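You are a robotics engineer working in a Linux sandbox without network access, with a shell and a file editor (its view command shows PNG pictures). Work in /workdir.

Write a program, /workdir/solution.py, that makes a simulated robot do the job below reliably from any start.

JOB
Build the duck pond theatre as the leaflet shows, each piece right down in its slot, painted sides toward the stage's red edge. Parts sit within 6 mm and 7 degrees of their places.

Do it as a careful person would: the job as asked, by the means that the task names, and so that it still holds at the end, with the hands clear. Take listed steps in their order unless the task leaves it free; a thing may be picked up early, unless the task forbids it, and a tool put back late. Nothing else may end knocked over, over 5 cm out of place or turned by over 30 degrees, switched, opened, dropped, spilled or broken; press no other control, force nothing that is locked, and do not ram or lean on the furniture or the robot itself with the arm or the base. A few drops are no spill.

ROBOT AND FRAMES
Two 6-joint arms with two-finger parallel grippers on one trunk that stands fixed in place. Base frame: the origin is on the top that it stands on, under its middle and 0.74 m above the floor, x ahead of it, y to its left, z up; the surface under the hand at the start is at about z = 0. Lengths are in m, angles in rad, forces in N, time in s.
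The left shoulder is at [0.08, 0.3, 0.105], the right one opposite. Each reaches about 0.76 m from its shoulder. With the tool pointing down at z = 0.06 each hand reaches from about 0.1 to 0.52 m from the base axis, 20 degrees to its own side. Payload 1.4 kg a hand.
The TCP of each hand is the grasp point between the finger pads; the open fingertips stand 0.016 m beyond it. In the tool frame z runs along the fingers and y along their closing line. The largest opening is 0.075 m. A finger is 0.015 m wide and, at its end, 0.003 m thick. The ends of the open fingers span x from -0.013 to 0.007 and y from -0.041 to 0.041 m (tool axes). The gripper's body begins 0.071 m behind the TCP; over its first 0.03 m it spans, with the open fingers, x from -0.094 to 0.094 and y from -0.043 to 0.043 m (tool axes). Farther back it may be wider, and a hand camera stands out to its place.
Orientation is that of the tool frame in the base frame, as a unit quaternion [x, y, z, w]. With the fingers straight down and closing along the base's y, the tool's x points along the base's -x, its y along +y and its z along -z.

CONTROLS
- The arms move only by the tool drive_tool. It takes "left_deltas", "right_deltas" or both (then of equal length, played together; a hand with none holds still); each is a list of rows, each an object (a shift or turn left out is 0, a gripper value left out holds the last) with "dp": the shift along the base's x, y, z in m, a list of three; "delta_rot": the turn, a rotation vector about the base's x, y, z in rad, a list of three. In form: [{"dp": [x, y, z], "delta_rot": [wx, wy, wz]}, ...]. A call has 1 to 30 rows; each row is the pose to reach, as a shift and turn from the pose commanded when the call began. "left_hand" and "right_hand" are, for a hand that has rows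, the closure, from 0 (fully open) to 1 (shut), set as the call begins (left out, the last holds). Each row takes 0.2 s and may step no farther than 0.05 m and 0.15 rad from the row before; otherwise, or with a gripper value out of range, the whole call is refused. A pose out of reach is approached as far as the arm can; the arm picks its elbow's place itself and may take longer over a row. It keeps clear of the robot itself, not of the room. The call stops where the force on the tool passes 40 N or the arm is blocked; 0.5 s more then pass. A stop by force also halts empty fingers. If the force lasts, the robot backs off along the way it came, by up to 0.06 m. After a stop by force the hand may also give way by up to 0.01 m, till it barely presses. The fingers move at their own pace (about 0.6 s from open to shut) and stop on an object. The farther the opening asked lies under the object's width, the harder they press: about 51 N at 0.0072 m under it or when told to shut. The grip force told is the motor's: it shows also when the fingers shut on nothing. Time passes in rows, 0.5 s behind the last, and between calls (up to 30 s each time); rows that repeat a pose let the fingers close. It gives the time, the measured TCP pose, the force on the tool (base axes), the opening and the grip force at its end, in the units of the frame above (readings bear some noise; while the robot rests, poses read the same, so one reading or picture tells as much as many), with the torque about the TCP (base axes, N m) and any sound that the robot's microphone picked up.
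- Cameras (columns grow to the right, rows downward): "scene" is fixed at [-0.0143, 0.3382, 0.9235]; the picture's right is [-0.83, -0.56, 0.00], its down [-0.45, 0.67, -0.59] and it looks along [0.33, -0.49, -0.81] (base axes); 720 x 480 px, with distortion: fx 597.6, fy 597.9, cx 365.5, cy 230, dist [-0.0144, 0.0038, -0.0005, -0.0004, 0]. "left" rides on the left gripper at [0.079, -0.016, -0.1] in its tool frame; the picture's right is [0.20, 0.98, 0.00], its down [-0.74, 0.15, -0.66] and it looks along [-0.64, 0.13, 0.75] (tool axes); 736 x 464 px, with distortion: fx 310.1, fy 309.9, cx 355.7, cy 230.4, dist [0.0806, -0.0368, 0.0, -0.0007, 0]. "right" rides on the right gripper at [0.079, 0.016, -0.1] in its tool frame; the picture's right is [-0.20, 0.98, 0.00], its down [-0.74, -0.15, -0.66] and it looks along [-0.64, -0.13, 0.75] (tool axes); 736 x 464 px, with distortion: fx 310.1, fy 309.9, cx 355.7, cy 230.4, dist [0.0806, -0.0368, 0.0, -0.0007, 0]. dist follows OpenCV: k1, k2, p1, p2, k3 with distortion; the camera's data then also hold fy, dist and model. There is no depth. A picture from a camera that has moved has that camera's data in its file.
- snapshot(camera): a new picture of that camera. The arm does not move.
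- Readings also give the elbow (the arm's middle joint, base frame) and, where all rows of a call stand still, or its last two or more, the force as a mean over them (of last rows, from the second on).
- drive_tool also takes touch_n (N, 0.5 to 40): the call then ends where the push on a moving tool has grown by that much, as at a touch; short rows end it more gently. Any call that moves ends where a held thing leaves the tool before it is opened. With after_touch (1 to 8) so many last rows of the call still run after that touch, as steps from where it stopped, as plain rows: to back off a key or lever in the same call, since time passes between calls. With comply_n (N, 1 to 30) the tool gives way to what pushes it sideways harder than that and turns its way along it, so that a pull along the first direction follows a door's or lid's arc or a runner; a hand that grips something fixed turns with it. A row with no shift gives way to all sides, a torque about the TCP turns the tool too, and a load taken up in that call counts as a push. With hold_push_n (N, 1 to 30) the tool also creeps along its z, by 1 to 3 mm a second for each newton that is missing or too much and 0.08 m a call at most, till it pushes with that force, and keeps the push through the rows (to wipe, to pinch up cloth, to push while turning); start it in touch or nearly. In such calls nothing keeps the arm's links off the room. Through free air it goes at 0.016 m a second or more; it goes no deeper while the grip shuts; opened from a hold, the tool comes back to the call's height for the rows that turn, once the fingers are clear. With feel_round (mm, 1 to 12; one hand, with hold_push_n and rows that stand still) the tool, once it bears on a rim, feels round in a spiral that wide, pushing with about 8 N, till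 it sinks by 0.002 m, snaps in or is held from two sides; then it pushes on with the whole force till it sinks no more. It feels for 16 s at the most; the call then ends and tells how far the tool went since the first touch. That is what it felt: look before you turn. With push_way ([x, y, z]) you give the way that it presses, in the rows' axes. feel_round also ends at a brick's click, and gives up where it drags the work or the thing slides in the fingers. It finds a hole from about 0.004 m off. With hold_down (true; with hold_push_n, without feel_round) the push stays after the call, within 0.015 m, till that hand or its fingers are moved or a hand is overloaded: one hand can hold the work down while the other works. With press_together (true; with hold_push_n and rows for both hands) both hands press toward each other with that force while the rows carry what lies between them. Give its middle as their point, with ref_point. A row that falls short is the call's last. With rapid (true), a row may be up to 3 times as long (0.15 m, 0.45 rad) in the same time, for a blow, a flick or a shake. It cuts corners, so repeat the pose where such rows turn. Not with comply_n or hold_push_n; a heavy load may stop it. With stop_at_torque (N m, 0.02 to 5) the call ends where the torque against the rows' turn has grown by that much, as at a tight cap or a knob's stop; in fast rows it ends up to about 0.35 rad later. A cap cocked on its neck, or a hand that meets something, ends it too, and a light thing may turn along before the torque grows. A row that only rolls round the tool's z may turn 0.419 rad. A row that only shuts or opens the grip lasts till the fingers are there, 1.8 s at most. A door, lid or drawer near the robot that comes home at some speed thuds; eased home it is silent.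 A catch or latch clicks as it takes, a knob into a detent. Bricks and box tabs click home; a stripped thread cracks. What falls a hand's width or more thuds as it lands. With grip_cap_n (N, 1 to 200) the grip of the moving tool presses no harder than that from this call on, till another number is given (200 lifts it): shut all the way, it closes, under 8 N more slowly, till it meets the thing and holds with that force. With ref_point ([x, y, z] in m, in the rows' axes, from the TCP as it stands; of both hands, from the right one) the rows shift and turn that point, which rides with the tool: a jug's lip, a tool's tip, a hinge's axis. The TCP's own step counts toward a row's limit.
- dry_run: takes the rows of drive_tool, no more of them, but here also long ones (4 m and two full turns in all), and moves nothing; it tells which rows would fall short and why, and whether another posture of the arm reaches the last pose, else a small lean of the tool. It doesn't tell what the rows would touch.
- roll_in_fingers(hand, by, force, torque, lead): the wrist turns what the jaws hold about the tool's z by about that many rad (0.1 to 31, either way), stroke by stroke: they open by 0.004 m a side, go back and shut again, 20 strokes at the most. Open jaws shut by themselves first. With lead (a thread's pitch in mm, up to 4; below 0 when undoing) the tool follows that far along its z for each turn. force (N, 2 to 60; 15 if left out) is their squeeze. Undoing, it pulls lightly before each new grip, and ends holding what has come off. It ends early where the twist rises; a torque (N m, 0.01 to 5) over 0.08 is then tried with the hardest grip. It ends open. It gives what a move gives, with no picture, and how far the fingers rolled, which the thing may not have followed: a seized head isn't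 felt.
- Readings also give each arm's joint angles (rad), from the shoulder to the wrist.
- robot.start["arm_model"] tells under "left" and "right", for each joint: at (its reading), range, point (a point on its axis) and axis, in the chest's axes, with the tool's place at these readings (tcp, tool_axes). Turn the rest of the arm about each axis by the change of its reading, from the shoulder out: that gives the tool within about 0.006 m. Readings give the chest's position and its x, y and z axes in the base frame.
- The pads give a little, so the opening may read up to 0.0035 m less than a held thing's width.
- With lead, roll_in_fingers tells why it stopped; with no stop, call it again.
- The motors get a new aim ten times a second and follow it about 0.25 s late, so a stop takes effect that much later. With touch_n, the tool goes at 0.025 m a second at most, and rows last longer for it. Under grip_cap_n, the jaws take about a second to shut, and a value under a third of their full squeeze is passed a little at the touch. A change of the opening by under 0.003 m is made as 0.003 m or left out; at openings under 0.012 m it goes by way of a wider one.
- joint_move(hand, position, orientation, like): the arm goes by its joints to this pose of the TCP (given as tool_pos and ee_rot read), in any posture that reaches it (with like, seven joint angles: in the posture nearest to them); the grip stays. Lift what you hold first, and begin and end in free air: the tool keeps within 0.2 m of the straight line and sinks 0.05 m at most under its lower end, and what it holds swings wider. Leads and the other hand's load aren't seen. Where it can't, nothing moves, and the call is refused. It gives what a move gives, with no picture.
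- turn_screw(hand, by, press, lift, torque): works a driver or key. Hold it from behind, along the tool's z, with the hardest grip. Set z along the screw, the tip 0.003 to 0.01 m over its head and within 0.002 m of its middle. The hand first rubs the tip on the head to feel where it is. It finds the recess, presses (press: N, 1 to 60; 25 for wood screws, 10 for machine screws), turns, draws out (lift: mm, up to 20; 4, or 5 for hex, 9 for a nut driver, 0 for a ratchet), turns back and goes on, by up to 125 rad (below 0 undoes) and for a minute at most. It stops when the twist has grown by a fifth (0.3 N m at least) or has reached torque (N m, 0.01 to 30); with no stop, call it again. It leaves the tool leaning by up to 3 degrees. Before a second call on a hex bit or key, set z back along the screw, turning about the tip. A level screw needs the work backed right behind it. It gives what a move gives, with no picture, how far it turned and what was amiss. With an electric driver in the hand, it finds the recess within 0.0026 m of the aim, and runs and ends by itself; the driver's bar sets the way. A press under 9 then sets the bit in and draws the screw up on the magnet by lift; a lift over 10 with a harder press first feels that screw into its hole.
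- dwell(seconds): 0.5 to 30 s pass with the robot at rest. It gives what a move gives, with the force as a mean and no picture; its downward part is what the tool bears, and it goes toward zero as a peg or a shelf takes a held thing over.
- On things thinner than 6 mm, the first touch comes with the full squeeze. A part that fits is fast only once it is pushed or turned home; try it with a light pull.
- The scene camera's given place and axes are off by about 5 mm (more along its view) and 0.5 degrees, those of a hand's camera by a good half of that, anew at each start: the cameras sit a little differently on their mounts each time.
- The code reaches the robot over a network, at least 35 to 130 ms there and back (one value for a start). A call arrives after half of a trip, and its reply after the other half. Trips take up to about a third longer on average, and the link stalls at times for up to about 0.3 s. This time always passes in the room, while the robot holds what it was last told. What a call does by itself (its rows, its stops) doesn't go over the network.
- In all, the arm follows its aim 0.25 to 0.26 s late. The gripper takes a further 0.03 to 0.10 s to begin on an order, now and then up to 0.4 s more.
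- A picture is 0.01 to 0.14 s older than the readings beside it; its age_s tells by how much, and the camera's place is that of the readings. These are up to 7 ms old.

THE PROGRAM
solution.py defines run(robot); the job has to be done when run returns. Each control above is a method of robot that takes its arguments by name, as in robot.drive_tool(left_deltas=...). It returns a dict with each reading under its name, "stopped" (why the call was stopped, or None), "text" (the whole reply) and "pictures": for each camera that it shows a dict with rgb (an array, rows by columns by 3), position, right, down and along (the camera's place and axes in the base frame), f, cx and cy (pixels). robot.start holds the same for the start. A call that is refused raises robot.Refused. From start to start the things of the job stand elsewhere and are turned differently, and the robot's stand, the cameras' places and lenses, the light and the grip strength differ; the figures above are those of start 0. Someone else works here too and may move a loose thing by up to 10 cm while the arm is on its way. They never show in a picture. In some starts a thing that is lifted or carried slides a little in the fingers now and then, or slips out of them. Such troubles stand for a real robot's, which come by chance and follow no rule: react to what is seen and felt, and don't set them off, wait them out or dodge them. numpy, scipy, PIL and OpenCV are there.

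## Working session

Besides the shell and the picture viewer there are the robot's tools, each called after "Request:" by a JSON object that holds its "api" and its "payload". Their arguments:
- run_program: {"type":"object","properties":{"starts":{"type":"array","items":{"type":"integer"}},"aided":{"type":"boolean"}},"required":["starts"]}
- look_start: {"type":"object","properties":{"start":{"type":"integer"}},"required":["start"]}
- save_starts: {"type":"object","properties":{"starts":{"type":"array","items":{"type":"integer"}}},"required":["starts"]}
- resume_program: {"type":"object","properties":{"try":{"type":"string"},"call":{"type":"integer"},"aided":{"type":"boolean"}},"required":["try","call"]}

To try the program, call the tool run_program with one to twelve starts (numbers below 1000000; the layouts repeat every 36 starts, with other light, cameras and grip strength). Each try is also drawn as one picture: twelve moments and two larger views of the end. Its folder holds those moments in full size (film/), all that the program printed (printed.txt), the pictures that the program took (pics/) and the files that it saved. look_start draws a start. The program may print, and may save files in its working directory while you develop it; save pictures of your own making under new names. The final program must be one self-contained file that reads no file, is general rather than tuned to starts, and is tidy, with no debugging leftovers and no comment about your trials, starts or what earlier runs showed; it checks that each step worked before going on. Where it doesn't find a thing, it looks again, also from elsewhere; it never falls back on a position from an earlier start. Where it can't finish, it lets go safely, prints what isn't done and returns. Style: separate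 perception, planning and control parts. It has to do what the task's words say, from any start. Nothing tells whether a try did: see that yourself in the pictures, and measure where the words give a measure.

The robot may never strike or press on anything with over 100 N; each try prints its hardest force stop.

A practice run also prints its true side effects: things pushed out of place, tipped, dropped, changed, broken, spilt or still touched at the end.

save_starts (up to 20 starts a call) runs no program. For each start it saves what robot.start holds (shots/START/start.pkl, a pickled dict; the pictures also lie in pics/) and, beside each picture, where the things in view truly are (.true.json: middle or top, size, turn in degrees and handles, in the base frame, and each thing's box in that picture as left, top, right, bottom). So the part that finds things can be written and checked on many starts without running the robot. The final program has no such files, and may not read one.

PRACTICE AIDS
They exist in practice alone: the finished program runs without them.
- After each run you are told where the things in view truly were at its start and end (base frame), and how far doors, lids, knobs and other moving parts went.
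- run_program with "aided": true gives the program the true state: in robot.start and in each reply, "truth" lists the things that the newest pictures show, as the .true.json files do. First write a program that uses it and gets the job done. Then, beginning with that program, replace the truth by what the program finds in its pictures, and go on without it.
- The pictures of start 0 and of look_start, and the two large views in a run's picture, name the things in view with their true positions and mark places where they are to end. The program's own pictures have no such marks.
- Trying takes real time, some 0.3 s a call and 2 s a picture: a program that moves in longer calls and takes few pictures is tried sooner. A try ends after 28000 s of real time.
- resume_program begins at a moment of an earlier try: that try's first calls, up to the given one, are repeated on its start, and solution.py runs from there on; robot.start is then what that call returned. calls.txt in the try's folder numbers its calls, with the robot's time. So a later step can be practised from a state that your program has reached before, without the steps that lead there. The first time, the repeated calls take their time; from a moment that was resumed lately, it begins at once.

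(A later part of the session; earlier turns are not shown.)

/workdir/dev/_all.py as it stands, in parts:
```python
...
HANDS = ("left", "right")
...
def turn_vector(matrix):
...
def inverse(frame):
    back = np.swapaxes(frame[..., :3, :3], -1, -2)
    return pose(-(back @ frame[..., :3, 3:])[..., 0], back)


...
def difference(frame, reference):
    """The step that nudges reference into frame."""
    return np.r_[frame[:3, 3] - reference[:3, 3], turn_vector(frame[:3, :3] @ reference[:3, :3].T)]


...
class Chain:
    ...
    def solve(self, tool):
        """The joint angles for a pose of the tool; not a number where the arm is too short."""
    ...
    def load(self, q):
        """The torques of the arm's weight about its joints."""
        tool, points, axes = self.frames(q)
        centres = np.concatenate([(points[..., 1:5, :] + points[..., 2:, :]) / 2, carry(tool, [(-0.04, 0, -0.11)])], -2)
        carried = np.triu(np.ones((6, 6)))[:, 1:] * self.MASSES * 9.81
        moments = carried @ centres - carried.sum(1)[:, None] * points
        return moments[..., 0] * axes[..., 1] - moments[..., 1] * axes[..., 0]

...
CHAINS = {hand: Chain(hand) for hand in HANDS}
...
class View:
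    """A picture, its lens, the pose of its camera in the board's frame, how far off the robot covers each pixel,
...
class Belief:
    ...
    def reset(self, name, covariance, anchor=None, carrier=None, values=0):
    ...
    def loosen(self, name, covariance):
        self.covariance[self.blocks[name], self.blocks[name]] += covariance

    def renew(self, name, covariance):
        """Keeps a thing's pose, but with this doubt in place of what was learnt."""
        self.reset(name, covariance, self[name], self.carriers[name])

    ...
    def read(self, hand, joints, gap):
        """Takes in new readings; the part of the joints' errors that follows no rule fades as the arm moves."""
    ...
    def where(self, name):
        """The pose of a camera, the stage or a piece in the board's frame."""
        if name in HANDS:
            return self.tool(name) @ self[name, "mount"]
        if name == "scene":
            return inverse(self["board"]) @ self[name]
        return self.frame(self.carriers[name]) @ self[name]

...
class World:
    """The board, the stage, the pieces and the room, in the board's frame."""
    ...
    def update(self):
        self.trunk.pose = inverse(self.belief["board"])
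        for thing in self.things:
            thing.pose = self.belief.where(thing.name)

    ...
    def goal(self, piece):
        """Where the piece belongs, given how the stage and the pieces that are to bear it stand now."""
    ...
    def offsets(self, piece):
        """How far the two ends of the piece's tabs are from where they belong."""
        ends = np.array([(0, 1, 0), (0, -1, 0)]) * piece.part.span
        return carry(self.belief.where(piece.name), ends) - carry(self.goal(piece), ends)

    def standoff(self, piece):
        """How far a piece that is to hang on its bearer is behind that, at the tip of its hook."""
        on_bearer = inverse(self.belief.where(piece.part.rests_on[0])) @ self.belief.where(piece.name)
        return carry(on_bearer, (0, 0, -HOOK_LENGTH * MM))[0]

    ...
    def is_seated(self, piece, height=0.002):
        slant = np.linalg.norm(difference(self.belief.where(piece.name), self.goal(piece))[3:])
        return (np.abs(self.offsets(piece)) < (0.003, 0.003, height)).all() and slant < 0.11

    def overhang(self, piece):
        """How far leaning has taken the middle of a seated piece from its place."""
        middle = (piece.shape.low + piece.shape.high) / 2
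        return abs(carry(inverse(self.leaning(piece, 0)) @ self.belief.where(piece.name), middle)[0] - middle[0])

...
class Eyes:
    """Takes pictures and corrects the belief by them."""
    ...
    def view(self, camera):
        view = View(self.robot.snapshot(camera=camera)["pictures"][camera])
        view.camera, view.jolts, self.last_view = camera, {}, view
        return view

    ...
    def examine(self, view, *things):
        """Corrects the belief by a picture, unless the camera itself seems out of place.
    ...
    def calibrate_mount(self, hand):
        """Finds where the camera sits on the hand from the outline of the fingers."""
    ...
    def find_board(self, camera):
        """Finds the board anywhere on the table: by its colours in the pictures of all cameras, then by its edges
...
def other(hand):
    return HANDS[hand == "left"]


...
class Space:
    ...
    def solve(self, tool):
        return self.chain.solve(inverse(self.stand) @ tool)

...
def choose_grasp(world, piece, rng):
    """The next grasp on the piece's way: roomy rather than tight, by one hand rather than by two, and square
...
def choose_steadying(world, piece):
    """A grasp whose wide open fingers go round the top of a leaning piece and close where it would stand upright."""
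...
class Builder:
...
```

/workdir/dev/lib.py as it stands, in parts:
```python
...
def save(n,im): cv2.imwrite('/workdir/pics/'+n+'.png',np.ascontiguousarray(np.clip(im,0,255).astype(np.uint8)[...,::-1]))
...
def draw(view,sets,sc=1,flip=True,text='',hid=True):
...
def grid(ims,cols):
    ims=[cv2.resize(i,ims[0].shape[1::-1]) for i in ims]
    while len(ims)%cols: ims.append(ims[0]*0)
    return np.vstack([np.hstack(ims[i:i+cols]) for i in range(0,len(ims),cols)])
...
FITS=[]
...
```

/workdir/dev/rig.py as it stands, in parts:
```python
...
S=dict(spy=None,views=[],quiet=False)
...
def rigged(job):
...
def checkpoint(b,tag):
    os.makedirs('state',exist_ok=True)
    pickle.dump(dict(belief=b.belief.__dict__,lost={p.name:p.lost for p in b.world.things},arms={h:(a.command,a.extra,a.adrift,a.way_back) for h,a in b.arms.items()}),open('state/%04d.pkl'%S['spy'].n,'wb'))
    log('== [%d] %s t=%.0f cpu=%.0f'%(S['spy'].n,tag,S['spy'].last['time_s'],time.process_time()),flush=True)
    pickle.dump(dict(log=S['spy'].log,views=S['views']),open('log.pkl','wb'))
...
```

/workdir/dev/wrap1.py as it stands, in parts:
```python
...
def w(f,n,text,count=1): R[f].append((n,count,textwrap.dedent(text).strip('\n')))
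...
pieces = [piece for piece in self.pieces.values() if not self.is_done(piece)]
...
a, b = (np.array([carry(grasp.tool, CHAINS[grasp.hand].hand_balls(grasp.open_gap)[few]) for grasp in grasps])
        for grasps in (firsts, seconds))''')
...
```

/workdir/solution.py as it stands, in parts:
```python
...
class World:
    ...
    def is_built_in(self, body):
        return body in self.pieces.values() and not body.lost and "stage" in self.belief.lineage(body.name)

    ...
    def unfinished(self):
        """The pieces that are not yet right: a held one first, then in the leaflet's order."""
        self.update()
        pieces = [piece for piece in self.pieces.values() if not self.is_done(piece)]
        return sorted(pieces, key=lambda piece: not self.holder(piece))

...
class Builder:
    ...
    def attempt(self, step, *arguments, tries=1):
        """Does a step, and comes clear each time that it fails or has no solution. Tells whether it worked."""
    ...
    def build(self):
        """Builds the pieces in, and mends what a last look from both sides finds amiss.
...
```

View /workdir/pics/a.png

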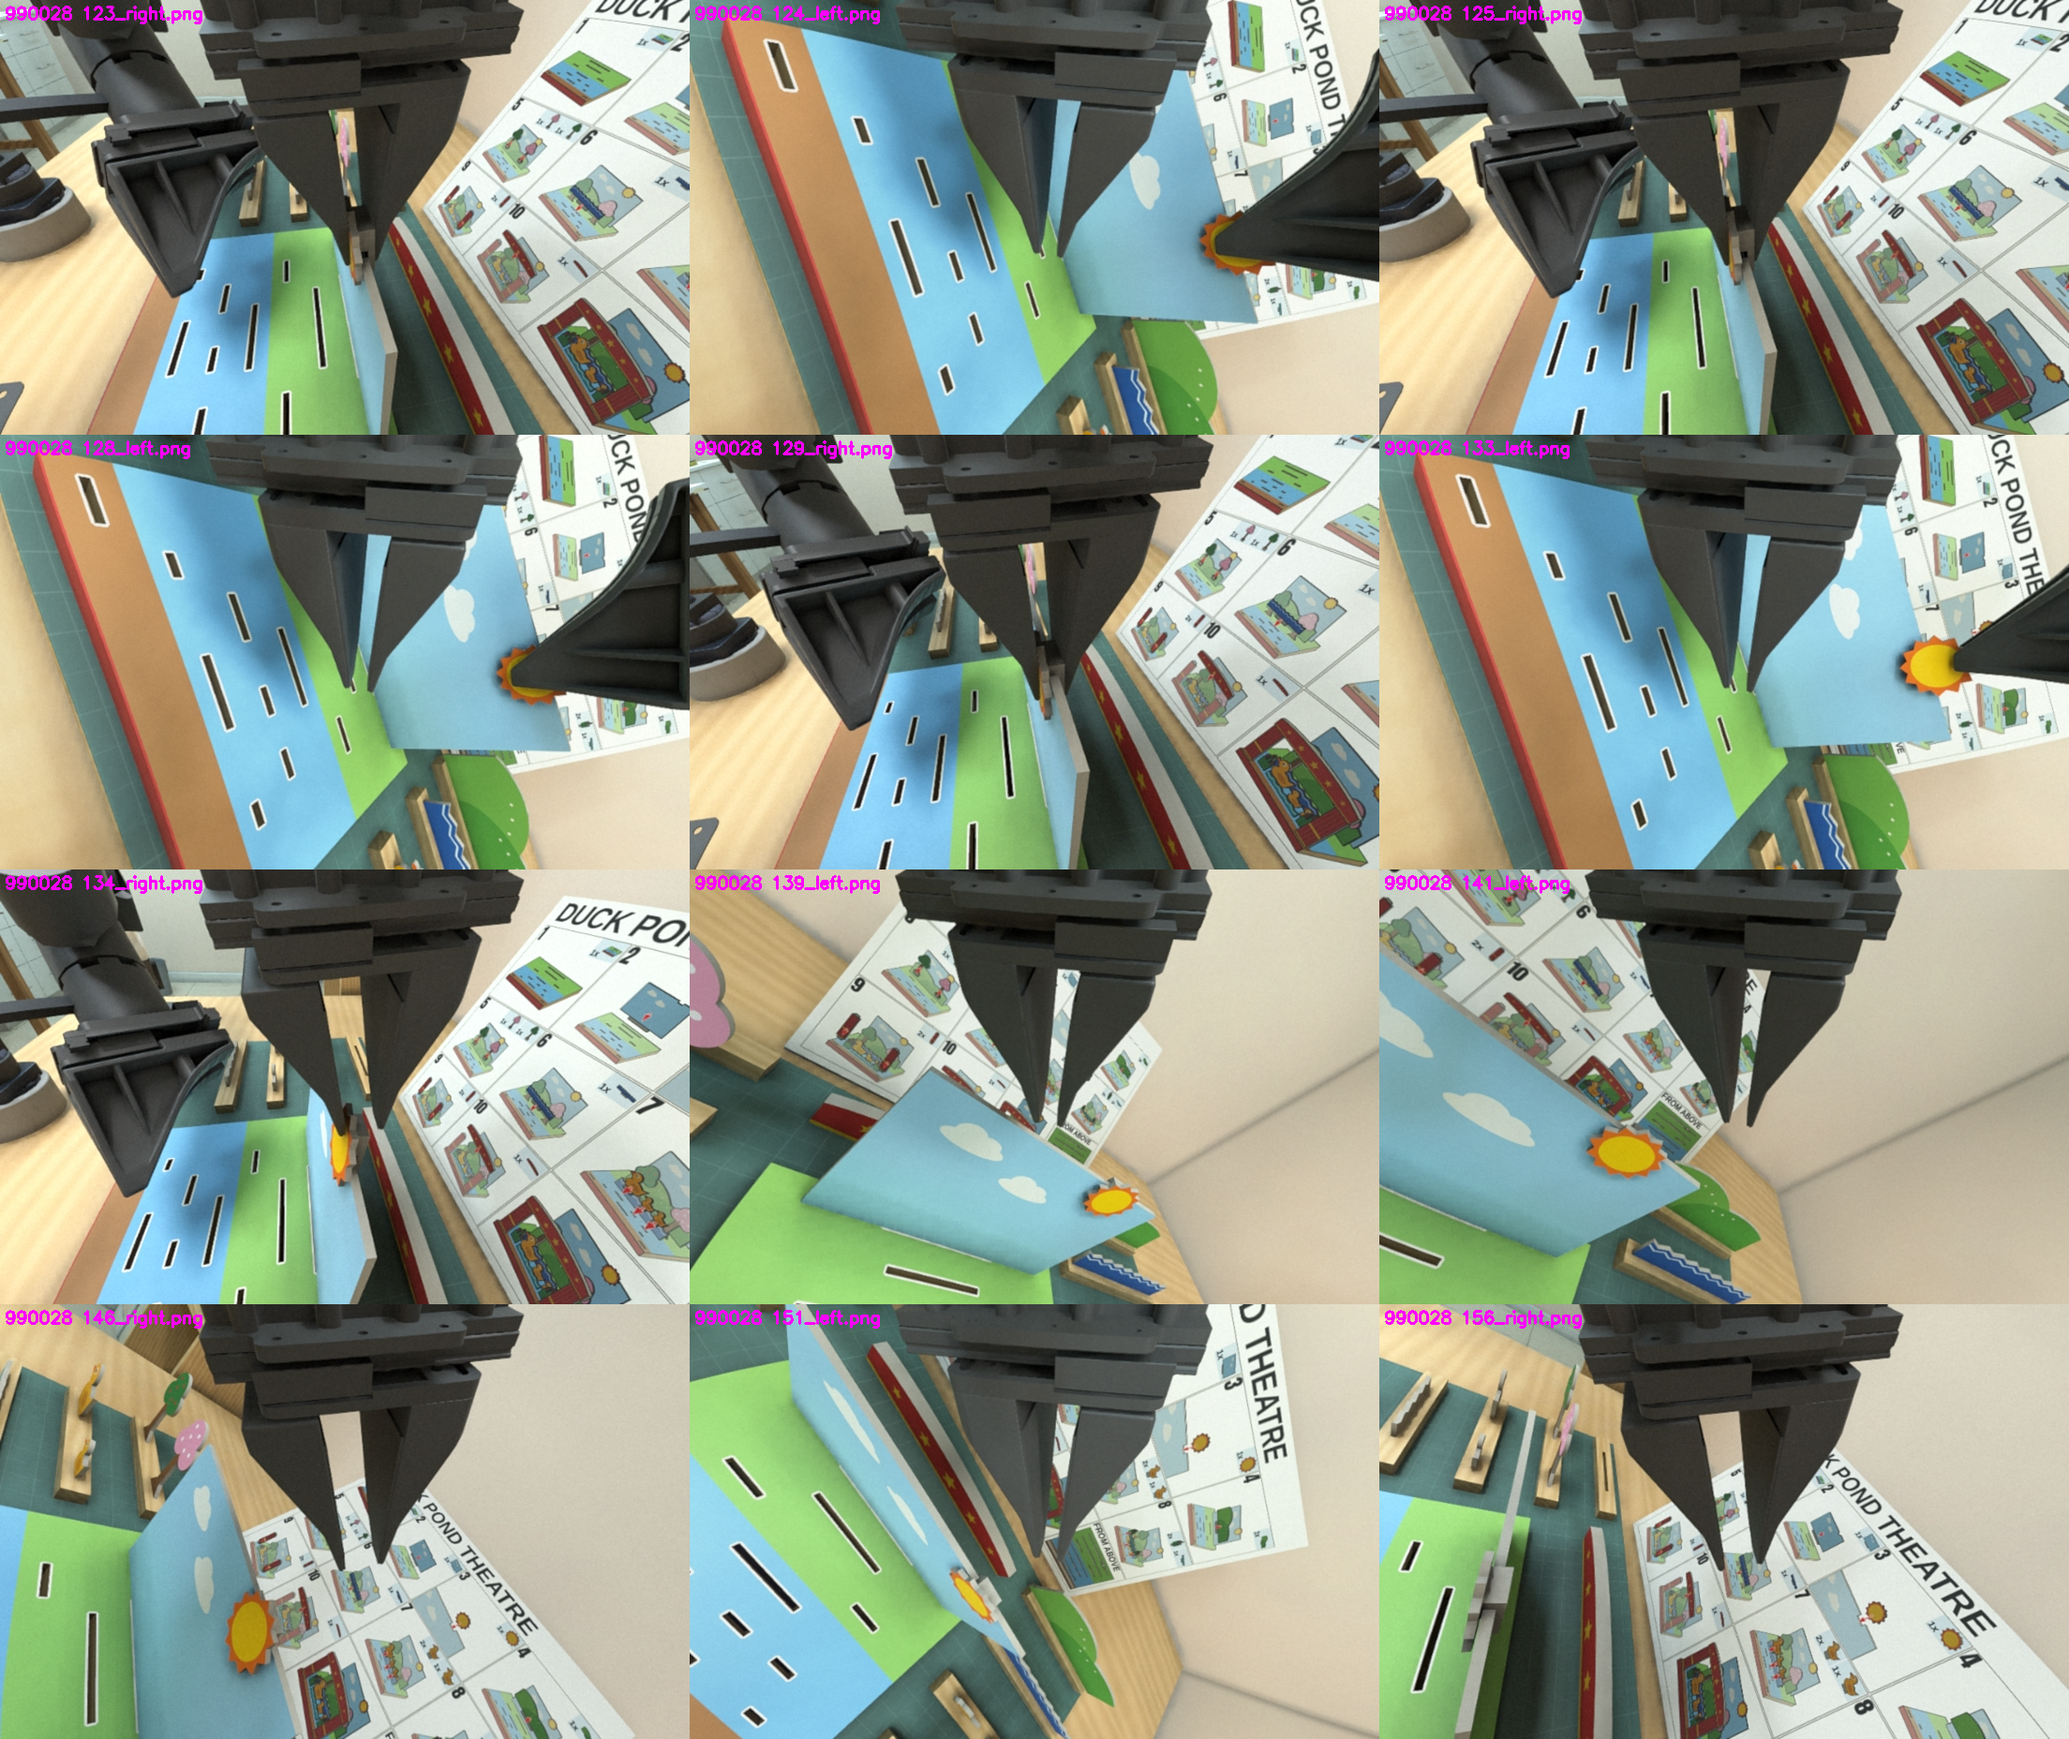

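```bash
cd /workdir; cat > dev/t110.py <<'E'
import sys; sys.path.insert(0,'/workdir/dev')
import lib
from lib import *
lib.SAY=lambda *a:None
F='/workdir/runs/035_start990028/pics/'
def pic(n):
    f=glob.glob(F+'%03d_*.json'%n)[0]; d=json.load(open(f)); d['rgb']=cv2.imread(f[:-4]+'png')[...,::-1]; return f.split('_')[-1][:-5],d
def joints(h,d): return CHAINS[h].solve(View(d).told@inverse(CHAINS[h].mount))
class R:
    def snapshot(s,camera): return {'pictures':{camera:s.p[camera]}}
r=R(); w=World(); b=w.belief; e=Eyes(r,w)
def js(n): return json.load(open(F+n+'.json'))|{'rgb':cv2.imread(F+n+'.png')[...,::-1]}
r.p={c:js('000_'+c) for c in ('scene','left','right')}
for h in HANDS: b.read(h,joints(h,r.p[h]),0.075)
e.find_board('scene')
for h in HANDS: e.calibrate_mount(h)
nums=sorted(int(os.path.basename(f).split('_')[0]) for f in glob.glob(F+'*.json'))
w.pieces['arch'].lost=True; sky=w.pieces['sky']; sun=w.pieces['sun']; ims=[]
for n in [k for k in nums if 8<k<45 or 138<k<186]:
    c,d=pic(n); r.p[c]=d
    if c!='scene': b.read(other(c),Builder.PARKED,0.014); b.read(c,joints(c,d),0.014 if n<45 or c=='left' else 0.023)
    if n==139:
        b.loosen('stage',4*World.BRUSHED)
        b.reset('sky',World.TIPPED,sky.part.seat,'stage'); b.reset('sun',World.TIPPED,inverse(sky.part.seat)@sun.part.seat,'sky'); w.update()
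    if n>139: b.renew('sun',World.IN_SLOT)
    v=e.view(c); s=e.examine(v,*[sky,sun]*(n>130))
    if n>130:
        print(n,list(s.values()),'off',np.round(w.offsets(sun).ravel()*1000,1),'slant',np.round(difference(b.where('sun'),w.goal(sun))[3:],3),'sky',np.round(turn_vector(b['sky']),3),w.is_seated(sun),w.is_seated(sky),round(w.overhang(sun)*1000,1),round(w.overhang(sky)*1000,1),'standoff %.1f'%(w.standoff(sun)*1000))
        ims.append(draw(v,FITS[-1].sets,1))
pickle.dump(b.__dict__,open('/workdir/dev/b990028.pkl','wb'))
save('a',grid(ims[:6],3))
print('steady',choose_steadying(w,sky), choose_grasp(w,sun,np.random.default_rng(0)))
E
timeout 500 python3 dev/t110.py; cat src/p2_kit.py | sed -n 1,140p
```

```text
139 [True, True, True, True] off [-0.1 -0.3 -0.7 -0.1 -0.3 -0.6] slant [-0.001 -0.068  0.001] sky [-0.    -0.062 -0.   ] True True 8.5 4.1 standoff -0.1
141 [True, True, True, True] off [-0.2 -0.8 -0.5 -0.1 -0.8 -0.5] slant [-0.002 -0.072  0.002] sky [-0.001 -0.064 -0.001] True True 8.9 4.3 standoff -0.1
146 [True, True, True, True] off [-0.1 -0.8 -0.4 -0.1 -0.8 -0.4] slant [-0.001 -0.069 -0.002] sky [-0.001 -0.064 -0.002] True True 8.8 4.3 standoff -0.1
151 [True, True, True, True] off [-0.1 -0.6 -0.4 -0.2 -0.6 -0.4] slant [-0.001 -0.067 -0.002] sky [-0.001 -0.063 -0.001] True True 8.8 4.3 standoff -0.1
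156 [True, True, True, True] off [-0.2 -0.5 -0.4 -0.2 -0.5 -0.4] slant [-0.    -0.069  0.   ] sky [-0.    -0.063 -0.001] True True 8.9 4.3 standoff -0.1
161 [True, True, True, True] off [-0.3 -0.5 -0.4 -0.3 -0.5 -0.4] slant [-0.    -0.069  0.   ] sky [-0.001 -0.064 -0.001] True True 9.0 4.3 standoff -0.2
165 [True, True, True, True] off [-0.2 -0.5 -0.4 -0.2 -0.5 -0.4] slant [ 0.    -0.07  -0.002] sky [-0.    -0.064 -0.001] True True 9.0 4.3 standoff -0.2
170 [True, True] off [-0.2 -1.  -0.3 -0.1 -1.  -0.2] slant [-0.001 -0.067  0.005] sky [-0.001 -0.064 -0.001] True True 9.0 4.3 standoff -0.1
175 [True, True, True, True] off [-0.2 -0.5 -0.3 -0.2 -0.5 -0.3] slant [ 0.   -0.07  0.  ] sky [-0.001 -0.064 -0.001] True True 9.1 4.4 standoff -0.2
180 [True, True, True, True] off [-0.2 -0.6 -0.3 -0.2 -0.6 -0.3] slant [ 0.    -0.071  0.002] sky [-0.001 -0.064 -0.001] True True 9.0 4.4 standoff -0.1
184 [True, True, True, True] off [-0.2 -0.6 -0.2 -0.2 -0.6 -0.3] slant [ 0.    -0.07  -0.002] sky [-0.001 -0.064 -0.001] True True 9.0 4.4 standoff -0.1
steady <lib.Grasp object at 0x7f1050cf1fd0> None
# ======================================================================================
# The kit. All in mm. The board's frame: origin on the table under the stage's middle, x toward the back.
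# A piece's frame: origin where its shoulder meets the middle of its tab, painted face toward -x.
# ======================================================================================

TABLE, WALL, DARK = (225, 195, 135), (205, 192, 175), (70, 70, 66)
MAT, WOOD, WOOD_SIDE = (85, 128, 115), (232, 208, 150), (135, 118, 80)
WHITE, HOLE, CARD_EDGE, CARD_BACK = (235, 235, 225), (70, 62, 48), (205, 208, 195), (136, 140, 131)
GRASS, POND, BANK, RED, YELLOW = (170, 225, 110), (155, 215, 250), (220, 160, 100), (175, 50, 45), (215, 170, 30)
BROWN, ORANGE = (110, 72, 42), (228, 112, 38)
TABLE_REACH = np.array([450, 650])
MAT_TOP, RACK_TOP, STAGE_TOP, TAB_DEPTH = 9, 24, 29, 13
SLOT_WIDTH, PILLAR_HEIGHT, NOTCH_DEPTH, HOOK_LENGTH = 4.4, 128, 8, 15.5
SLOT_PLAY = 0.06  # rad that a card can lean either way in its slot
LEAFLET_LEAN = np.radians(30)


def tab(length, root=0, end=-TAB_DEPTH):
    half, knee = length / 2, end + 3 * np.sign(root - end)
    full, tip = (-2, 2, -half, half), (-0.7, 0.7, 1.3 - half, half - 1.3)
    return [Wedge((root, *full), (knee, *full), CARD_EDGE), Wedge((knee, *full), (end, *tip), CARD_EDGE)]


def card(outline, paint, decals, tab_length):
    return Shape([Prism(outline, (-2, 2), paint, CARD_EDGE, CARD_BACK, decals)] + tab(tab_length))


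def sky_shape():
    outline = [(105, 0), (105, 140), (-42, 140), (-42, 132), (-62, 132), (-62, 140), (-105, 140), (-105, 0)]
    cloud = merged([ellipse(0, 20, 22, 7.5), ellipse(6, 26, 10, 8), ellipse(-8, 25, 8.5, 6)]) - (0, 20)
    return card(outline, (150, 205, 235), [(cloud + (57, 112), WHITE), (cloud + (1, 96), WHITE)], 100)


def hill_shape():
    light, dark, frame = ellipse(49.5, 0, 89.5, 76), ellipse(-50, 0, 94, 58), rectangle(-103, 103, 0, 90)
    dots = [(ellipse(y, z, 2), WHITE) for y, z in ((48, 62), (30, 58), (12, 50), (2, 38), (-14, 42), (-32, 47))]
    return card(merged([light, dark], frame), (120, 185, 80), [(merged([dark], frame), (85, 155, 65))] + dots, 76)


def tree_shape(crown_colour, dot_colour):
    trunk = [(17.4, 0), (7, 13), (6, 62), (-6, 62), (-7, 13), (-17.4, 0)]
    crown = [ellipse(14.5, 70, 17.2), ellipse(-14.5, 70, 17.2), ellipse(0, 88, 21.8)]
    dots = [(ellipse(y, z, 2.7), dot_colour) for y, z in ((9, 98), (-8, 96), (6, 84), (18, 70), (-2, 68), (-17, 73))]
    return card(merged([trunk] + crown), BROWN, [(merged(crown), crown_colour)] + dots, 28)


def wave_shape(crests, height, paint, tab_length):
    top = np.c_[11.0 * np.arange(-crests + 1, crests), height - 5 * (np.arange(2 * crests - 1) % 2)]
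    foam = np.r_[top - (0, 4.8), top[::-1] - (0, 7.0)]
    return card(np.r_[top, [(top[-1, 0], 0), (top[0, 0], 0)]], paint, [(foam, (190, 210, 215))], tab_length)


def duck_shape(scale, tab_length):
    head, beak = ellipse(13.5, 41.9, 14.2), ellipse(29, 40.5, 9.2, 3.9)
    outline = merged([ellipse(-0.9, 14.3, 27.7, 18.5), head, beak, [(-18.7, 27), (-34, 37), (-27.7, 13), (-18.7, 13)]])
    decals = [(merged([beak], rectangle(27.2, 45, 0, 60)), ORANGE), (ellipse(-5.2, 16, 14.7, 8.2), (180, 125, 20)),
              (ellipse(16.6, 45.3, 5.1), WHITE), (ellipse(17.9, 45, 2.6), DARK)]
    return card(outline * scale, YELLOW, [(shape * scale, colour) for shape, colour in decals], tab_length)


def reed_shape():
    heads = [ellipse(10, 35, 4.1, 9), ellipse(-10, 35, 4.1, 9), ellipse(0, 49, 4.1, 9)]
    stalks = [[(12.8, 0), (14.6, 25.8), (-14.6, 25.8), (-12.8, 0)],
              rectangle(-3.2, 3.2, 20, 44), rectangle(8, 12, 20, 30), rectangle(-12, -8, 20, 30)]
    return card(merged(stalks + heads), (62, 130, 58), [(head, BROWN) for head in heads], 13)


def sun_shape():
    """Its origin is where its hook rests on an edge. It is pinched by its face and its hook."""
    rim, shaded = (165, 168, 158), (120, 122, 115)
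    face = (ellipse(0, 0, 14.6), (240, 200, 25))
    disc = Prism(star(0, 0, 21, 17.2, 12, 15), (-5.4, -2.4), ORANGE, rim, CARD_BACK, [face])
    hook = [Wedge((0, -2.4, 5.4, -9, 9), (12, -2.4, 5.4, -9, 9), shaded),
            Wedge((0, 2.4, 5.4, -9, 9), (-12.5, 2.4, 5.4, -9, 9), shaded),
            Wedge((-12.5, 2.4, 5.4, -9, 9), (-HOOK_LENGTH, 3.4, 4.4, -9, 9), shaded)]
    return Shape([disc] + hook, Prism(rectangle(-9, 9, -12.5, 12), (-5.4, 5.4), ORANGE, CARD_EDGE))


def pillar_shape():
    bands = [(rectangle(-18, 18, 0, 5), YELLOW), (rectangle(-18, 18, 44, 50), YELLOW)]
    shaft = Prism(rectangle(-18, 18, 0, PILLAR_HEIGHT), (-5, 5), RED, CARD_EDGE, CARD_BACK, bands)
    return Shape([shaft] + tab(22) + tab(22, PILLAR_HEIGHT, PILLAR_HEIGHT + 10))


def arch_shape():
    """Its origin is the middle of its underside."""
    y = np.linspace(-128, 128, 25)
    outline = np.r_[np.c_[y, 39.3 - 13 * (y / 128) ** 2], [(128, 0), (-128, 0)]]
    stars = [(star(y, 18.7, r, 0.45 * r, 5, 90), YELLOW) for y, r in ((0, 11), (45, 9), (-45, 9), (90, 7), (-90, 7))]
    band = (rectangle(-128, 128, 0, 4), YELLOW)
    return Shape([Prism(outline, (-6.5, 6.5), RED, CARD_EDGE, CARD_BACK, [band] + stars)])


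class Part:
    """A part of the kit: its place in the racks, its seat in the theatre, and half the span of its tabs.

    Its gate is the height over the seat at which it may first catch, and it passes there best at an offset in x.
    It goes in leaning forward by so many rad, and so many more for each mm of height, to spare the wrist
    or a neighbour.
    """

    def __init__(self, name, shape, rack, seat, span, gate=TAB_DEPTH, offset=0, rests_on=(), lean=(0, 0)):
        self.name, self.shape, self.rests_on, self.lean = name, shape, rests_on, lean
        self.rack, self.seat = pose(np.r_[rack, RACK_TOP][:3] * MM), pose(np.r_[seat, STAGE_TOP][:3] * MM)
        self.span, self.gate, self.offset = span * MM, gate * MM, offset * MM
        self.hangs, self.stands = len(rests_on) == 1, len(rests_on) == 2
        self.carrier = rests_on[0] if self.hangs else "stage"

    def way_in(self, height, offset=0.0):
        """Its pose at this height on the way in, in the frame of its seat."""
        lean = self.lean[0] + self.lean[1] * np.clip(height / MM - NOTCH_DEPTH, 0, 22)
        return pose((offset, 0, 0), about(1, -lean)) @ pose((0, 0, height))


def kit_list():
    """In the leaflet's order."""
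    duckling, reed, pillar = duck_shape(0.583, 18), reed_shape(), pillar_shape()
    return [
        Part("sky", sky_shape(), (182, 267), (82, 0), 50, lean=(0.05, 0)),
        Part("sun", sun_shape(), (-81, 267, 59), (82, -52, STAGE_TOP + 132), 9, 23, -1.8, ["sky"], (0.05, 0.005)),
        Part("hill", hill_shape(), (182, -267), (54, 0), 38, lean=(0.05, 0)),
        Part("apple tree", tree_shape((50, 125, 58), (190, 55, 45)), (112, 322), (26, 66), 14),
        Part("cherry tree", tree_shape((215, 150, 175), WHITE), (112, 212), (26, -66), 14),
        Part("long wave", wave_shape(9, 30, (45, 88, 145), 58), (112, -267), (-2, 0), 29, lean=(0.05, 0)),
        Part("mother duck", duck_shape(1, 30), (42, 318.7), (-30, 42), 15),
        Part("first duckling", duckling, (42, 204.4), (-30, -16), 9),
        Part("second duckling", duckling, (42, -205.6), (-30, -60), 9),
        Part("left reed", reed, (42, -275), (-58, 76), 6.5),
        Part("right reed", reed, (42, -340), (-58, -76), 6.5),
        Part("short wave", wave_shape(6, 17, (48, 130, 130), 44), (-23, 267), (-58, 0), 22),
        Part("left pillar", pillar, (-23, -222), (-84, 108), 11),
        Part("right pillar", pillar, (-23, -312), (-84, -108), 11),
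        Part("arch", arch_shape(), (162, 0, MAT_TOP), (-84, 0, STAGE_TOP + PILLAR_HEIGHT), 108, 10, 0,
             ["left pillar", "right pillar"]),
    ]


def stage_shape(kit):
    slots = [(*part.seat[:2, 3] / MM, 2 * part.span / MM + 1) for part in kit if not part.rests_on]
    decals = [(rectangle(12, 98, -130, 130), GRASS), (rectangle(-98, -70, -130, 130), BANK)]
```

```bash
cd /workdir; cat dev/sol_push.py; cat src/p5_belief.py; sed -n '95,150p' runs/035_start990028/calls.txt | tr '\n' ';'
```

```text
import sys; sys.path.insert(0,'/workdir/dev')
from rig import *
class Enough(BaseException): pass
def job(b,spy):
    h=int(spy.start['pictures']['scene']['rgb'].astype(np.int64).sum()); rng=np.random.default_rng(h)
    events={'hill':'shift','cherry tree':'afresh'} if h%2 else {'apple tree':'shift','cherry tree':'afresh'}
    advance=b.advance
    def adv(p):
        ev=events.get(p.name)
        if p.name=='mother duck': raise Enough
        if ev=='shift' and bool(b.world.holder(p))==(p.name=='hill'):
            a=rng.uniform(0,6.28); d=rng.uniform(6,13)*MM*np.array([0.5*np.cos(a),np.sin(a),0,0,0,rng.normal()])
            b.belief.anchors['board']=nudged(b.belief.anchors['board'],d); b.world.update(); del events[p.name]; lib.print('SHIFT',p.name,spy.n,np.round(d[[0,1,5]]*1000))
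        if ev=='afresh':
            del events[p.name]; n=spy.n; b.start_afresh(p); lib.print('AFRESH',n,spy.n); return
        return advance(p)
    b.advance=adv
    try:
        if b.attempt(b.prepare,tries=3): b.build()
    except Enough: pass
    checkpoint(b,'end'); b.attempt(b.finish,tries=3); print('UNFINISHED',[p.name for p in b.world.unfinished()][:2])
S['limit']=520
run=rigged(job)
# ======================================================================================
# Perception: what is known of the arms' errors and of where things are
# ======================================================================================


def read_joints(reply, hand):
    """The joint angles are told coarsely, so they are refined by the tool's pose. The third of seven is not a joint."""
    chain, q = CHAINS[hand], np.delete(reply[hand + "_joint angles"], 2)
    tool = pose(reply[hand + "_tool_pos"], Rotation.from_quat(reply[hand + "_ee_rot"]).as_matrix())
    rates, noise = chain.rates(q), spread([0.17] * 3, [1] * 3)
    return q + rates.T @ np.linalg.solve(rates @ rates.T + noise, difference(tool, chain.tool(q)))


class Belief:
    """A Kalman filter over named blocks of six numbers: joint errors, or small steps from an anchoring pose."""
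    DRIFT = np.array([0.0012, 0.0009, 0.0012, 0.002, 0.002, 0.003])
    FLEX, PLAY = (0, 0.0008, 0.0012, 0.007, 0.013, 0), (0.002, 0, 0, 0.001, 0.001, 0)

    def __init__(self):
        self.blocks, self.anchors, self.carriers = {}, {}, {}
        self.state, self.covariance = np.zeros(0), np.zeros((0, 0))
        self.readings, self.ways, self.gaps = {}, {hand: np.zeros(6) for hand in HANDS}, {}
        for hand, chain in CHAINS.items():
            self.reset((hand, "foot"), spread([0.004] * 3, [0.015] * 3), pose(chain.foot))
            self.reset((hand, "mount"), spread([0.0025] * 3, [0.0045] * 3), chain.mount)
            self.reset((hand, "zero"), spread(0.008, 0.01, 0.01, 0.03, 0.04, 0.04))
            self.reset((hand, "flex"), spread(0, 0.0004, 0.0005, 0.003, 0.005, 0), values=self.FLEX)
            self.reset((hand, "play"), spread(0.001, 0, 0, 0.0015, 0.0015, 0.001), values=self.PLAY)
            self.reset((hand, "drift"), spread(self.DRIFT))

    def reset(self, name, covariance, anchor=None, carrier=None, values=0):
        if name not in self.blocks:
            self.blocks[name] = slice(len(self.state), len(self.state) + 6)
            self.state, self.covariance = np.pad(self.state, (0, 6)), np.pad(self.covariance, (0, 6))
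        block = self.blocks[name]
        self.covariance[block] = self.covariance[:, block] = 0
        self.state[block], self.covariance[block, block] = values, covariance
        self.anchors[name], self.carriers[name] = anchor, carrier

    def loosen(self, name, covariance):
        self.covariance[self.blocks[name], self.blocks[name]] += covariance

    def renew(self, name, covariance):
        """Keeps a thing's pose, but with this doubt in place of what was learnt."""
        self.reset(name, covariance, self[name], self.carriers[name])

    def doubt(self, name):
        return self.covariance[self.blocks[name], self.blocks[name]]

    def __getitem__(self, name):
        values = self.state[self.blocks[name]]
        return values if self.anchors[name] is None else nudged(self.anchors[name], values)

    def note(self, reply):
        for hand in HANDS:
            self.read(hand, read_joints(reply, hand), reply[hand + "_finger_gap"])

    def read(self, hand, joints, gap):
        """Takes in new readings; the part of the joints' errors that follows no rule fades as the arm moves."""
        moved = joints - self.readings.get(hand, joints)
        self.readings[hand], self.gaps[hand] = joints, gap
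        self.ways[hand] = np.clip(self.ways[hand] + moved / 0.002, -1, 1)
        kept = np.exp(-np.linalg.norm(moved) / 0.6)
        block = self.blocks[hand, "drift"]
        self.state[block] *= kept
        self.covariance[block] *= kept
        self.covariance[:, block] *= kept
        self.loosen((hand, "drift"), spread(self.DRIFT) * (1 - kept ** 2))

    def shake(self, hand, ways, shaken):
        """Joints that have swung to and fro are anywhere in their play."""
        self.ways[hand] = ways
        self.loosen((hand, "drift"), spread(0.0008 * shaken))

    def joint_errors(self, hand, joints, ways):
        """True joint angles less those read, for joints that last moved the given ways."""
        load = CHAINS[hand].load(joints)
        slack = np.where(np.isin(np.arange(6), (0, 5)), -ways, np.tanh(load / 0.05))
        return self[hand, "zero"] + self[hand, "drift"] + self[hand, "flex"] * load + self[hand, "play"] * slack

    def joints(self, hand):
        return self.readings[hand] + self.joint_errors(hand, self.readings[hand], self.ways[hand])

    def stand(self, hand):
        """The frame that an arm's chain is given in, in the board's frame."""
        return inverse(self["board"]) @ self[hand, "foot"] @ pose(-CHAINS[hand].foot)

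    def tool(self, hand):
        return self.stand(hand) @ CHAINS[hand].tool(self.joints(hand))

    def frame(self, carrier):
        """The frame that a piece's pose is kept in: that of a hand, of another thing or else of the board."""
        return self.tool(carrier) if carrier in HANDS else self.where(carrier) if carrier else np.eye(4)

    def lineage(self, name):
        """The name, that of its carrier, that of the carrier's carrier, and so on."""
        return [name] + self.lineage(self.carriers.get(name)) if name else []

    def where(self, name):
        """The pose of a camera, the stage or a piece in the board's frame."""
        if name in HANDS:
            return self.tool(name) @ self[name, "mount"]
        if name == "scene":
            return inverse(self["board"]) @ self[name]
        return self.frame(self.carriers[name]) @ self[name]

    def _rates(self, function, *names):
        """How a pose that depends on the board and on these hands and things changes with the state."""
        blocks = [block for key, block in self.blocks.items() if key == "board" or key in names or key[0] in names]
        here, rates = function(), np.zeros((6, len(self.state)))
        for index in np.r_[tuple(blocks)]:
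            if self.covariance[index, index] > 0:
                self.state[index] += 1e-6
                rates[:, index] = difference(function(), here) / 1e-6
                self.state[index] -= 1e-6
        return rates

    def rates(self, names):
        return np.vstack([self._rates(lambda: self.where(name), *self.lineage(name)) for name in names])

    def absorb(self, rates, prior, steps, posterior):
        """Takes in a fit that began with the prior covariance and ended at these steps with the posterior one."""
        gain = self.covariance @ rates.T @ np.linalg.pinv(prior, rcond=1e-13, hermitian=True)
        self.state += gain @ steps
        self.covariance -= gain @ (prior - posterior) @ gain.T
        self.covariance = (self.covariance + self.covariance.T) / 2

    def hand_over(self, name, carrier):
        """From now on the piece moves with this carrier."""
        def relative():
            return inverse(self.frame(carrier)) @ self.where(name)

        block, change = self.blocks[name], np.eye(len(self.state))
        change[block] = self._rates(relative, *self.lineage(name), *self.lineage(carrier))
        self.anchors[name], self.carriers[name], self.state[block] = relative(), carrier, 0
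        self.covariance = change @ self.covariance @ change.T

    def lay_flat(self, name, point, normal):
        """A piece that hangs free in a hand has this plane of it midway between the pads."""
        grip, block = self[name], self.blocks[name]
        across, spot = grip[:3, :3] @ normal, carry(inverse(grip), PINCH)
        axes = turn(np.cross(across, (0, np.sign(across[1]), 0))) @ grip[:3, :3]
        spot -= (spot - point) @ normal * normal
        self.anchors[name], self.state[block] = pose(PINCH - axes @ spot, axes), 0
        bound = np.r_[block][[1, 3, 5]]
        self.covariance[bound] = self.covariance[:, bound] = 0
        self.let_slip(name, spread(0.0002, 0.0002, 0.0002, 0.006, 0.004, 0.006))

    def slip(self, name, covariance):
        """The covariance of a held piece's step, given that about the pinch in the tool's axes."""
        return swung(covariance, self[name][:3, 3] - PINCH)

    def let_slip(self, name, covariance):
        self.loosen(name, self.slip(name, covariance))
95 237.3 s snapshot;96 237.7 s snapshot;97 240.6 s drive_tool;98 240.7 s snapshot;99 241.1 s snapshot;100 242.2 s snapshot;101 242.6 s snapshot;102 245.2 s drive_tool;103 247.1 s drive_tool;104 247.2 s snapshot;105 247.6 s snapshot;106 250.1 s drive_tool;107 252.6 s drive_tool;108 252.7 s snapshot;109 253.4 s snapshot;110 260.4 s drive_tool;111 261.8 s drive_tool;112 265.2 s drive_tool;113 265.4 s snapshot;114 269.3 s drive_tool;115 269.4 s snapshot;116 277.6 s drive_tool;117 283.9 s drive_tool;118 288.9 s drive_tool;119 289.1 s snapshot;120 294.3 s drive_tool;121 302.4 s drive_tool;122 304.4 s drive_tool;123 304.6 s snapshot;124 312.6 s drive_tool;125 316.8 s drive_tool;126 322.1 s drive_tool;127 322.2 s snapshot;128 327.8 s drive_tool;129 335.8 s drive_tool;130 340.4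 s drive_tool;131 340.5 s snapshot;132 348.3 s drive_tool;133 352.7 s drive_tool;134 357.6 s drive_tool;135 357.7 s snapshot;136 362.8 s drive_tool;137 371.3 s drive_tool;138 376.3 s drive_tool;139 376.5 s snapshot;140 384.2 s drive_tool;141 388.3 s drive_tool;142 392.5 s drive_tool;143 392.7 s snapshot;144 397.1 s drive_tool;145 404.9 s drive_tool;146 407.6 s drive_tool;147 407.7 s snapshot;148 415.7 s drive_tool;149 416.7 s drive_tool;150 421.6 s drive_tool;
```

```bash
cd /workdir; cat > dev/sol_sun.py <<'E'
import sys; sys.path.insert(0,'/workdir/dev')
from rig import *
class Enough(BaseException): pass
def job(b,spy):
    advance=b.advance; w=b.world; sun=w.pieces['sun']; sky=w.pieces['sky']
    def tell(tag):
        lib.print(tag,spy.n,'off',np.round(w.offsets(sun).ravel()*1000,1),'slant',np.round(difference(b.belief.where('sun'),w.goal(sun))[3:],3),'sky',np.round(turn_vector(b.belief['sky']),3),w.is_built_in(sun),w.is_seated(sun),round(w.overhang(sun)*1000,1))
    def adv(p):
        if w.is_built_in(sun): tell(p.name)
        if p.name=='hill': raise Enough
        return advance(p)
    b.advance=adv
    try:
        if b.attempt(b.prepare,tries=3): b.build()
    except Enough: pass
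    checkpoint(b,'end'); b.attempt(b.finish,tries=3); print('UNFINISHED',[p.name for p in b.world.unfinished()][:2])
S['limit']=190
run=rigged(job)
E
cp dev/sol_sun.py solution.py
```

```text
(no output)
```

Request:
{"api": "run_program", "payload": {"starts": [990028,954028,990007]}}

```text
start 990028: the program ran to its end; ended at 398 s after 166 calls; force stops 0; side effects: none; picture: runs/036_start990028/film.png
truly, at the start (base frame, m): sky flat middle [0.459, 0.057, 0.088], turned -90.0 degrees; hill flat middle [0.459, -0.477, 0.056], turned -90.0 degrees; apple tree middle [0.389, 0.112, 0.073], turned -90.0 degrees; cherry tree middle [0.389, 0.002, 0.073], turned -90.0 degrees; long wave strip middle [0.389, -0.477, 0.032], turned -90.0 degrees; mother duck middle [0.319, 0.111, 0.046], turned -90.0 degrees; duckling middle [0.319, -0.004, 0.034], turned -90.0 degrees; duckling middle [0.319, -0.414, 0.034], turned -90.0 degrees; short wave strip middle [0.254, 0.057, 0.026], turned -90.0 degrees; reed clump middle [0.319, -0.485, 0.046], turned -90.0 degrees; card sun middle [0.196, 0.057, 0.059], turned -90.0 degrees; curtain pillar middle [0.254, -0.432, 0.087], turned -90.0 degrees; curtain pillar middle [0.254, -0.522, 0.087], turned -90.0 degrees; star arch middle [0.439, -0.21, 0.029], turned -90.0 degrees; theatre stage middle [0.277, -0.21, 0.019], turned -90.0 degrees
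truly, at the end (base frame, m): sky flat middle [0.359, -0.211, 0.093], turned -90.0 degrees; hill flat middle [0.459, -0.477, 0.056], turned -90.0 degrees; cherry tree middle [0.389, 0.002, 0.073], turned -90.0 degrees; long wave strip middle [0.389, -0.477, 0.032], turned -90.0 degrees; duckling middle [0.319, -0.414, 0.034], turned -90.0 degrees; reed clump middle [0.319, -0.485, 0.046], turned -90.0 degrees; card sun middle [0.358, -0.262, 0.161], turned -90.0 degrees; curtain pillar middle [0.254, -0.432, 0.087], turned -90.0 degrees; curtain pillar middle [0.254, -0.522, 0.087], turned -90.0 degrees; star arch middle [0.439, -0.21, 0.029], turned -90.0 degrees; theatre stage middle [0.277, -0.21, 0.019], turned -90.0 degrees
hill 164 off [-0.2  0.7 -0.4 -0.2  0.7 -0.4] slant [ 0.001 -0.007 -0.003] sky [-0.002 -0.003 -0.002] True True 0.9
UNFINISHED ['hill', 'apple tree']
calls 166 real 525 in calls 421 cpu 88 MB 381

start 954028: the program ran to its end; ended at 268 s after 111 calls; force stops 0; side effects: none; picture: runs/036_start954028/film.png
truly, at the start (base frame, m): sky flat middle [0.459, 0.057, 0.088], turned -90.0 degrees; hill flat middle [0.459, -0.477, 0.056], turned -90.0 degrees; apple tree middle [0.389, 0.112, 0.073], turned -90.0 degrees; cherry tree middle [0.389, 0.002, 0.073], turned -90.0 degrees; long wave strip middle [0.389, -0.477, 0.032], turned -90.0 degrees; mother duck middle [0.319, 0.111, 0.046], turned -90.0 degrees; duckling middle [0.319, -0.004, 0.034], turned -90.0 degrees; duckling middle [0.319, -0.414, 0.034], turned -90.0 degrees; short wave strip middle [0.254, 0.057, 0.026], turned -90.0 degrees; reed clump middle [0.319, -0.485, 0.046], turned -90.0 degrees; reed clump middle [0.319, -0.55, 0.046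], turned -90.0 degrees; card sun middle [0.196, 0.057, 0.059], turned -90.0 degrees; curtain pillar middle [0.254, -0.432, 0.087], turned -90.0 degrees; curtain pillar middle [0.254, -0.522, 0.087], turned -90.0 degrees; star arch middle [0.439, -0.21, 0.029], turned -90.0 degrees
truly, at the end (base frame, m): sky flat middle [0.359, -0.211, 0.093], turned -90.0 degrees; hill flat middle [0.459, -0.477, 0.056], turned -90.0 degrees; apple tree middle [0.389, 0.112, 0.073], turned -90.0 degrees; cherry tree middle [0.389, 0.002, 0.073], turned -90.0 degrees; long wave strip middle [0.389, -0.477, 0.032], turned -90.0 degrees; mother duck middle [0.319, 0.111, 0.046], turned -90.0 degrees; duckling middle [0.319, -0.004, 0.034], turned -90.0 degrees; duckling middle [0.319, -0.414, 0.034], turned -90.0 degrees; short wave strip middle [0.254, 0.057, 0.026], turned -90.0 degrees; reed clump middle [0.319, -0.485, 0.046], turned -90.0 degrees; reed clump middle [0.319, -0.55, 0.046], turned -90.0 degrees; card sun middle [0.359, -0.262, 0.161], turned -90.0 degrees; curtain pillar middle [0.254, -0.432, 0.087], turned -90.0 degrees; curtain pillar middle [0.254, -0.522, 0.087], turned -90.0 degrees; star arch middle [0.439, -0.21, 0.029], turned -90.0 degrees; cam toy leaflet middle [0.604, 0.71, 0.253], turned -90.0 degrees
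hill 109 off [ 0.2  0.9 -0.3  0.1  0.9 -0.3] slant [-0.002 -0.013 -0.004] sky [-0.002 -0.006 -0.002] True True 0.8
UNFINISHED ['hill', 'apple tree']
calls 111 real 334 in calls 247 cpu 71 MB 381

start 990007: the program ran to its end; ended at 315 s after 119 calls; force stops 0; side effects: none; picture: runs/036_start990007/film.png
truly, at the start (base frame, m): sky flat middle [0.459, 0.057, 0.088], turned -90.0 degrees; hill flat middle [0.459, -0.477, 0.056], turned -90.0 degrees; apple tree middle [0.389, 0.112, 0.073], turned -90.0 degrees; cherry tree middle [0.389, 0.002, 0.073], turned -90.0 degrees; long wave strip middle [0.389, -0.477, 0.032], turned -90.0 degrees; mother duck middle [0.319, 0.111, 0.046], turned -90.0 degrees; duckling middle [0.319, -0.004, 0.034], turned -90.0 degrees; duckling middle [0.319, -0.414, 0.034], turned -90.0 degrees; short wave strip middle [0.254, 0.057, 0.026], turned -90.0 degrees; reed clump middle [0.319, -0.485, 0.046], turned -90.0 degrees; reed clump middle [0.319, -0.55, 0.046], turned -90.0 degrees; card sun middle [0.196, 0.057, 0.059], turned -90.0 degrees; curtain pillar middle [0.254, -0.432, 0.087], turned -90.0 degrees; curtain pillar middle [0.254, -0.522, 0.087], turned -90.0 degrees; star arch middle [0.439, -0.21, 0.029], turned -90.0 degrees; theatre stage middle [0.277, -0.21, 0.019], turned -90.0 degrees
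truly, at the end (base frame, m): sky flat middle [0.359, -0.21, 0.093], turned -90.0 degrees; hill flat middle [0.459, -0.477, 0.056], turned -90.0 degrees; apple tree middle [0.389, 0.112, 0.073], turned -90.0 degrees; cherry tree middle [0.389, 0.002, 0.073], turned -90.0 degrees; long wave strip middle [0.389, -0.477, 0.032], turned -90.0 degrees; mother duck middle [0.319, 0.111, 0.046], turned -90.0 degrees; duckling middle [0.319, -0.004, 0.034], turned -90.0 degrees; duckling middle [0.319, -0.414, 0.034], turned -90.0 degrees; short wave strip middle [0.254, 0.057, 0.026], turned -90.0 degrees; reed clump middle [0.319, -0.485, 0.046], turned -90.0 degrees; reed clump middle [0.319, -0.55, 0.046], turned -90.0 degrees; card sun middle [0.359, -0.262, 0.161], turned -90.0 degrees; curtain pillar middle [0.254, -0.432, 0.087], turned -90.0 degrees; curtain pillar middle [0.254, -0.522, 0.087], turned -90.0 degrees; star arch middle [0.439, -0.21, 0.029], turned -90.0 degrees; theatre stage middle [0.277, -0.21, 0.019], turned -90.0 degrees
A step failed: no free path for the right arm
hill 117 off [0.1 0.2 0.  0.2 0.2 0.1] slant [-0.002 -0.014  0.006] sky [-0.002 -0.007  0.001] True True 0.7
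UNFINISHED ['hill', 'apple tree']
calls 119 real 406 in calls 292 cpu 96 MB 388
```

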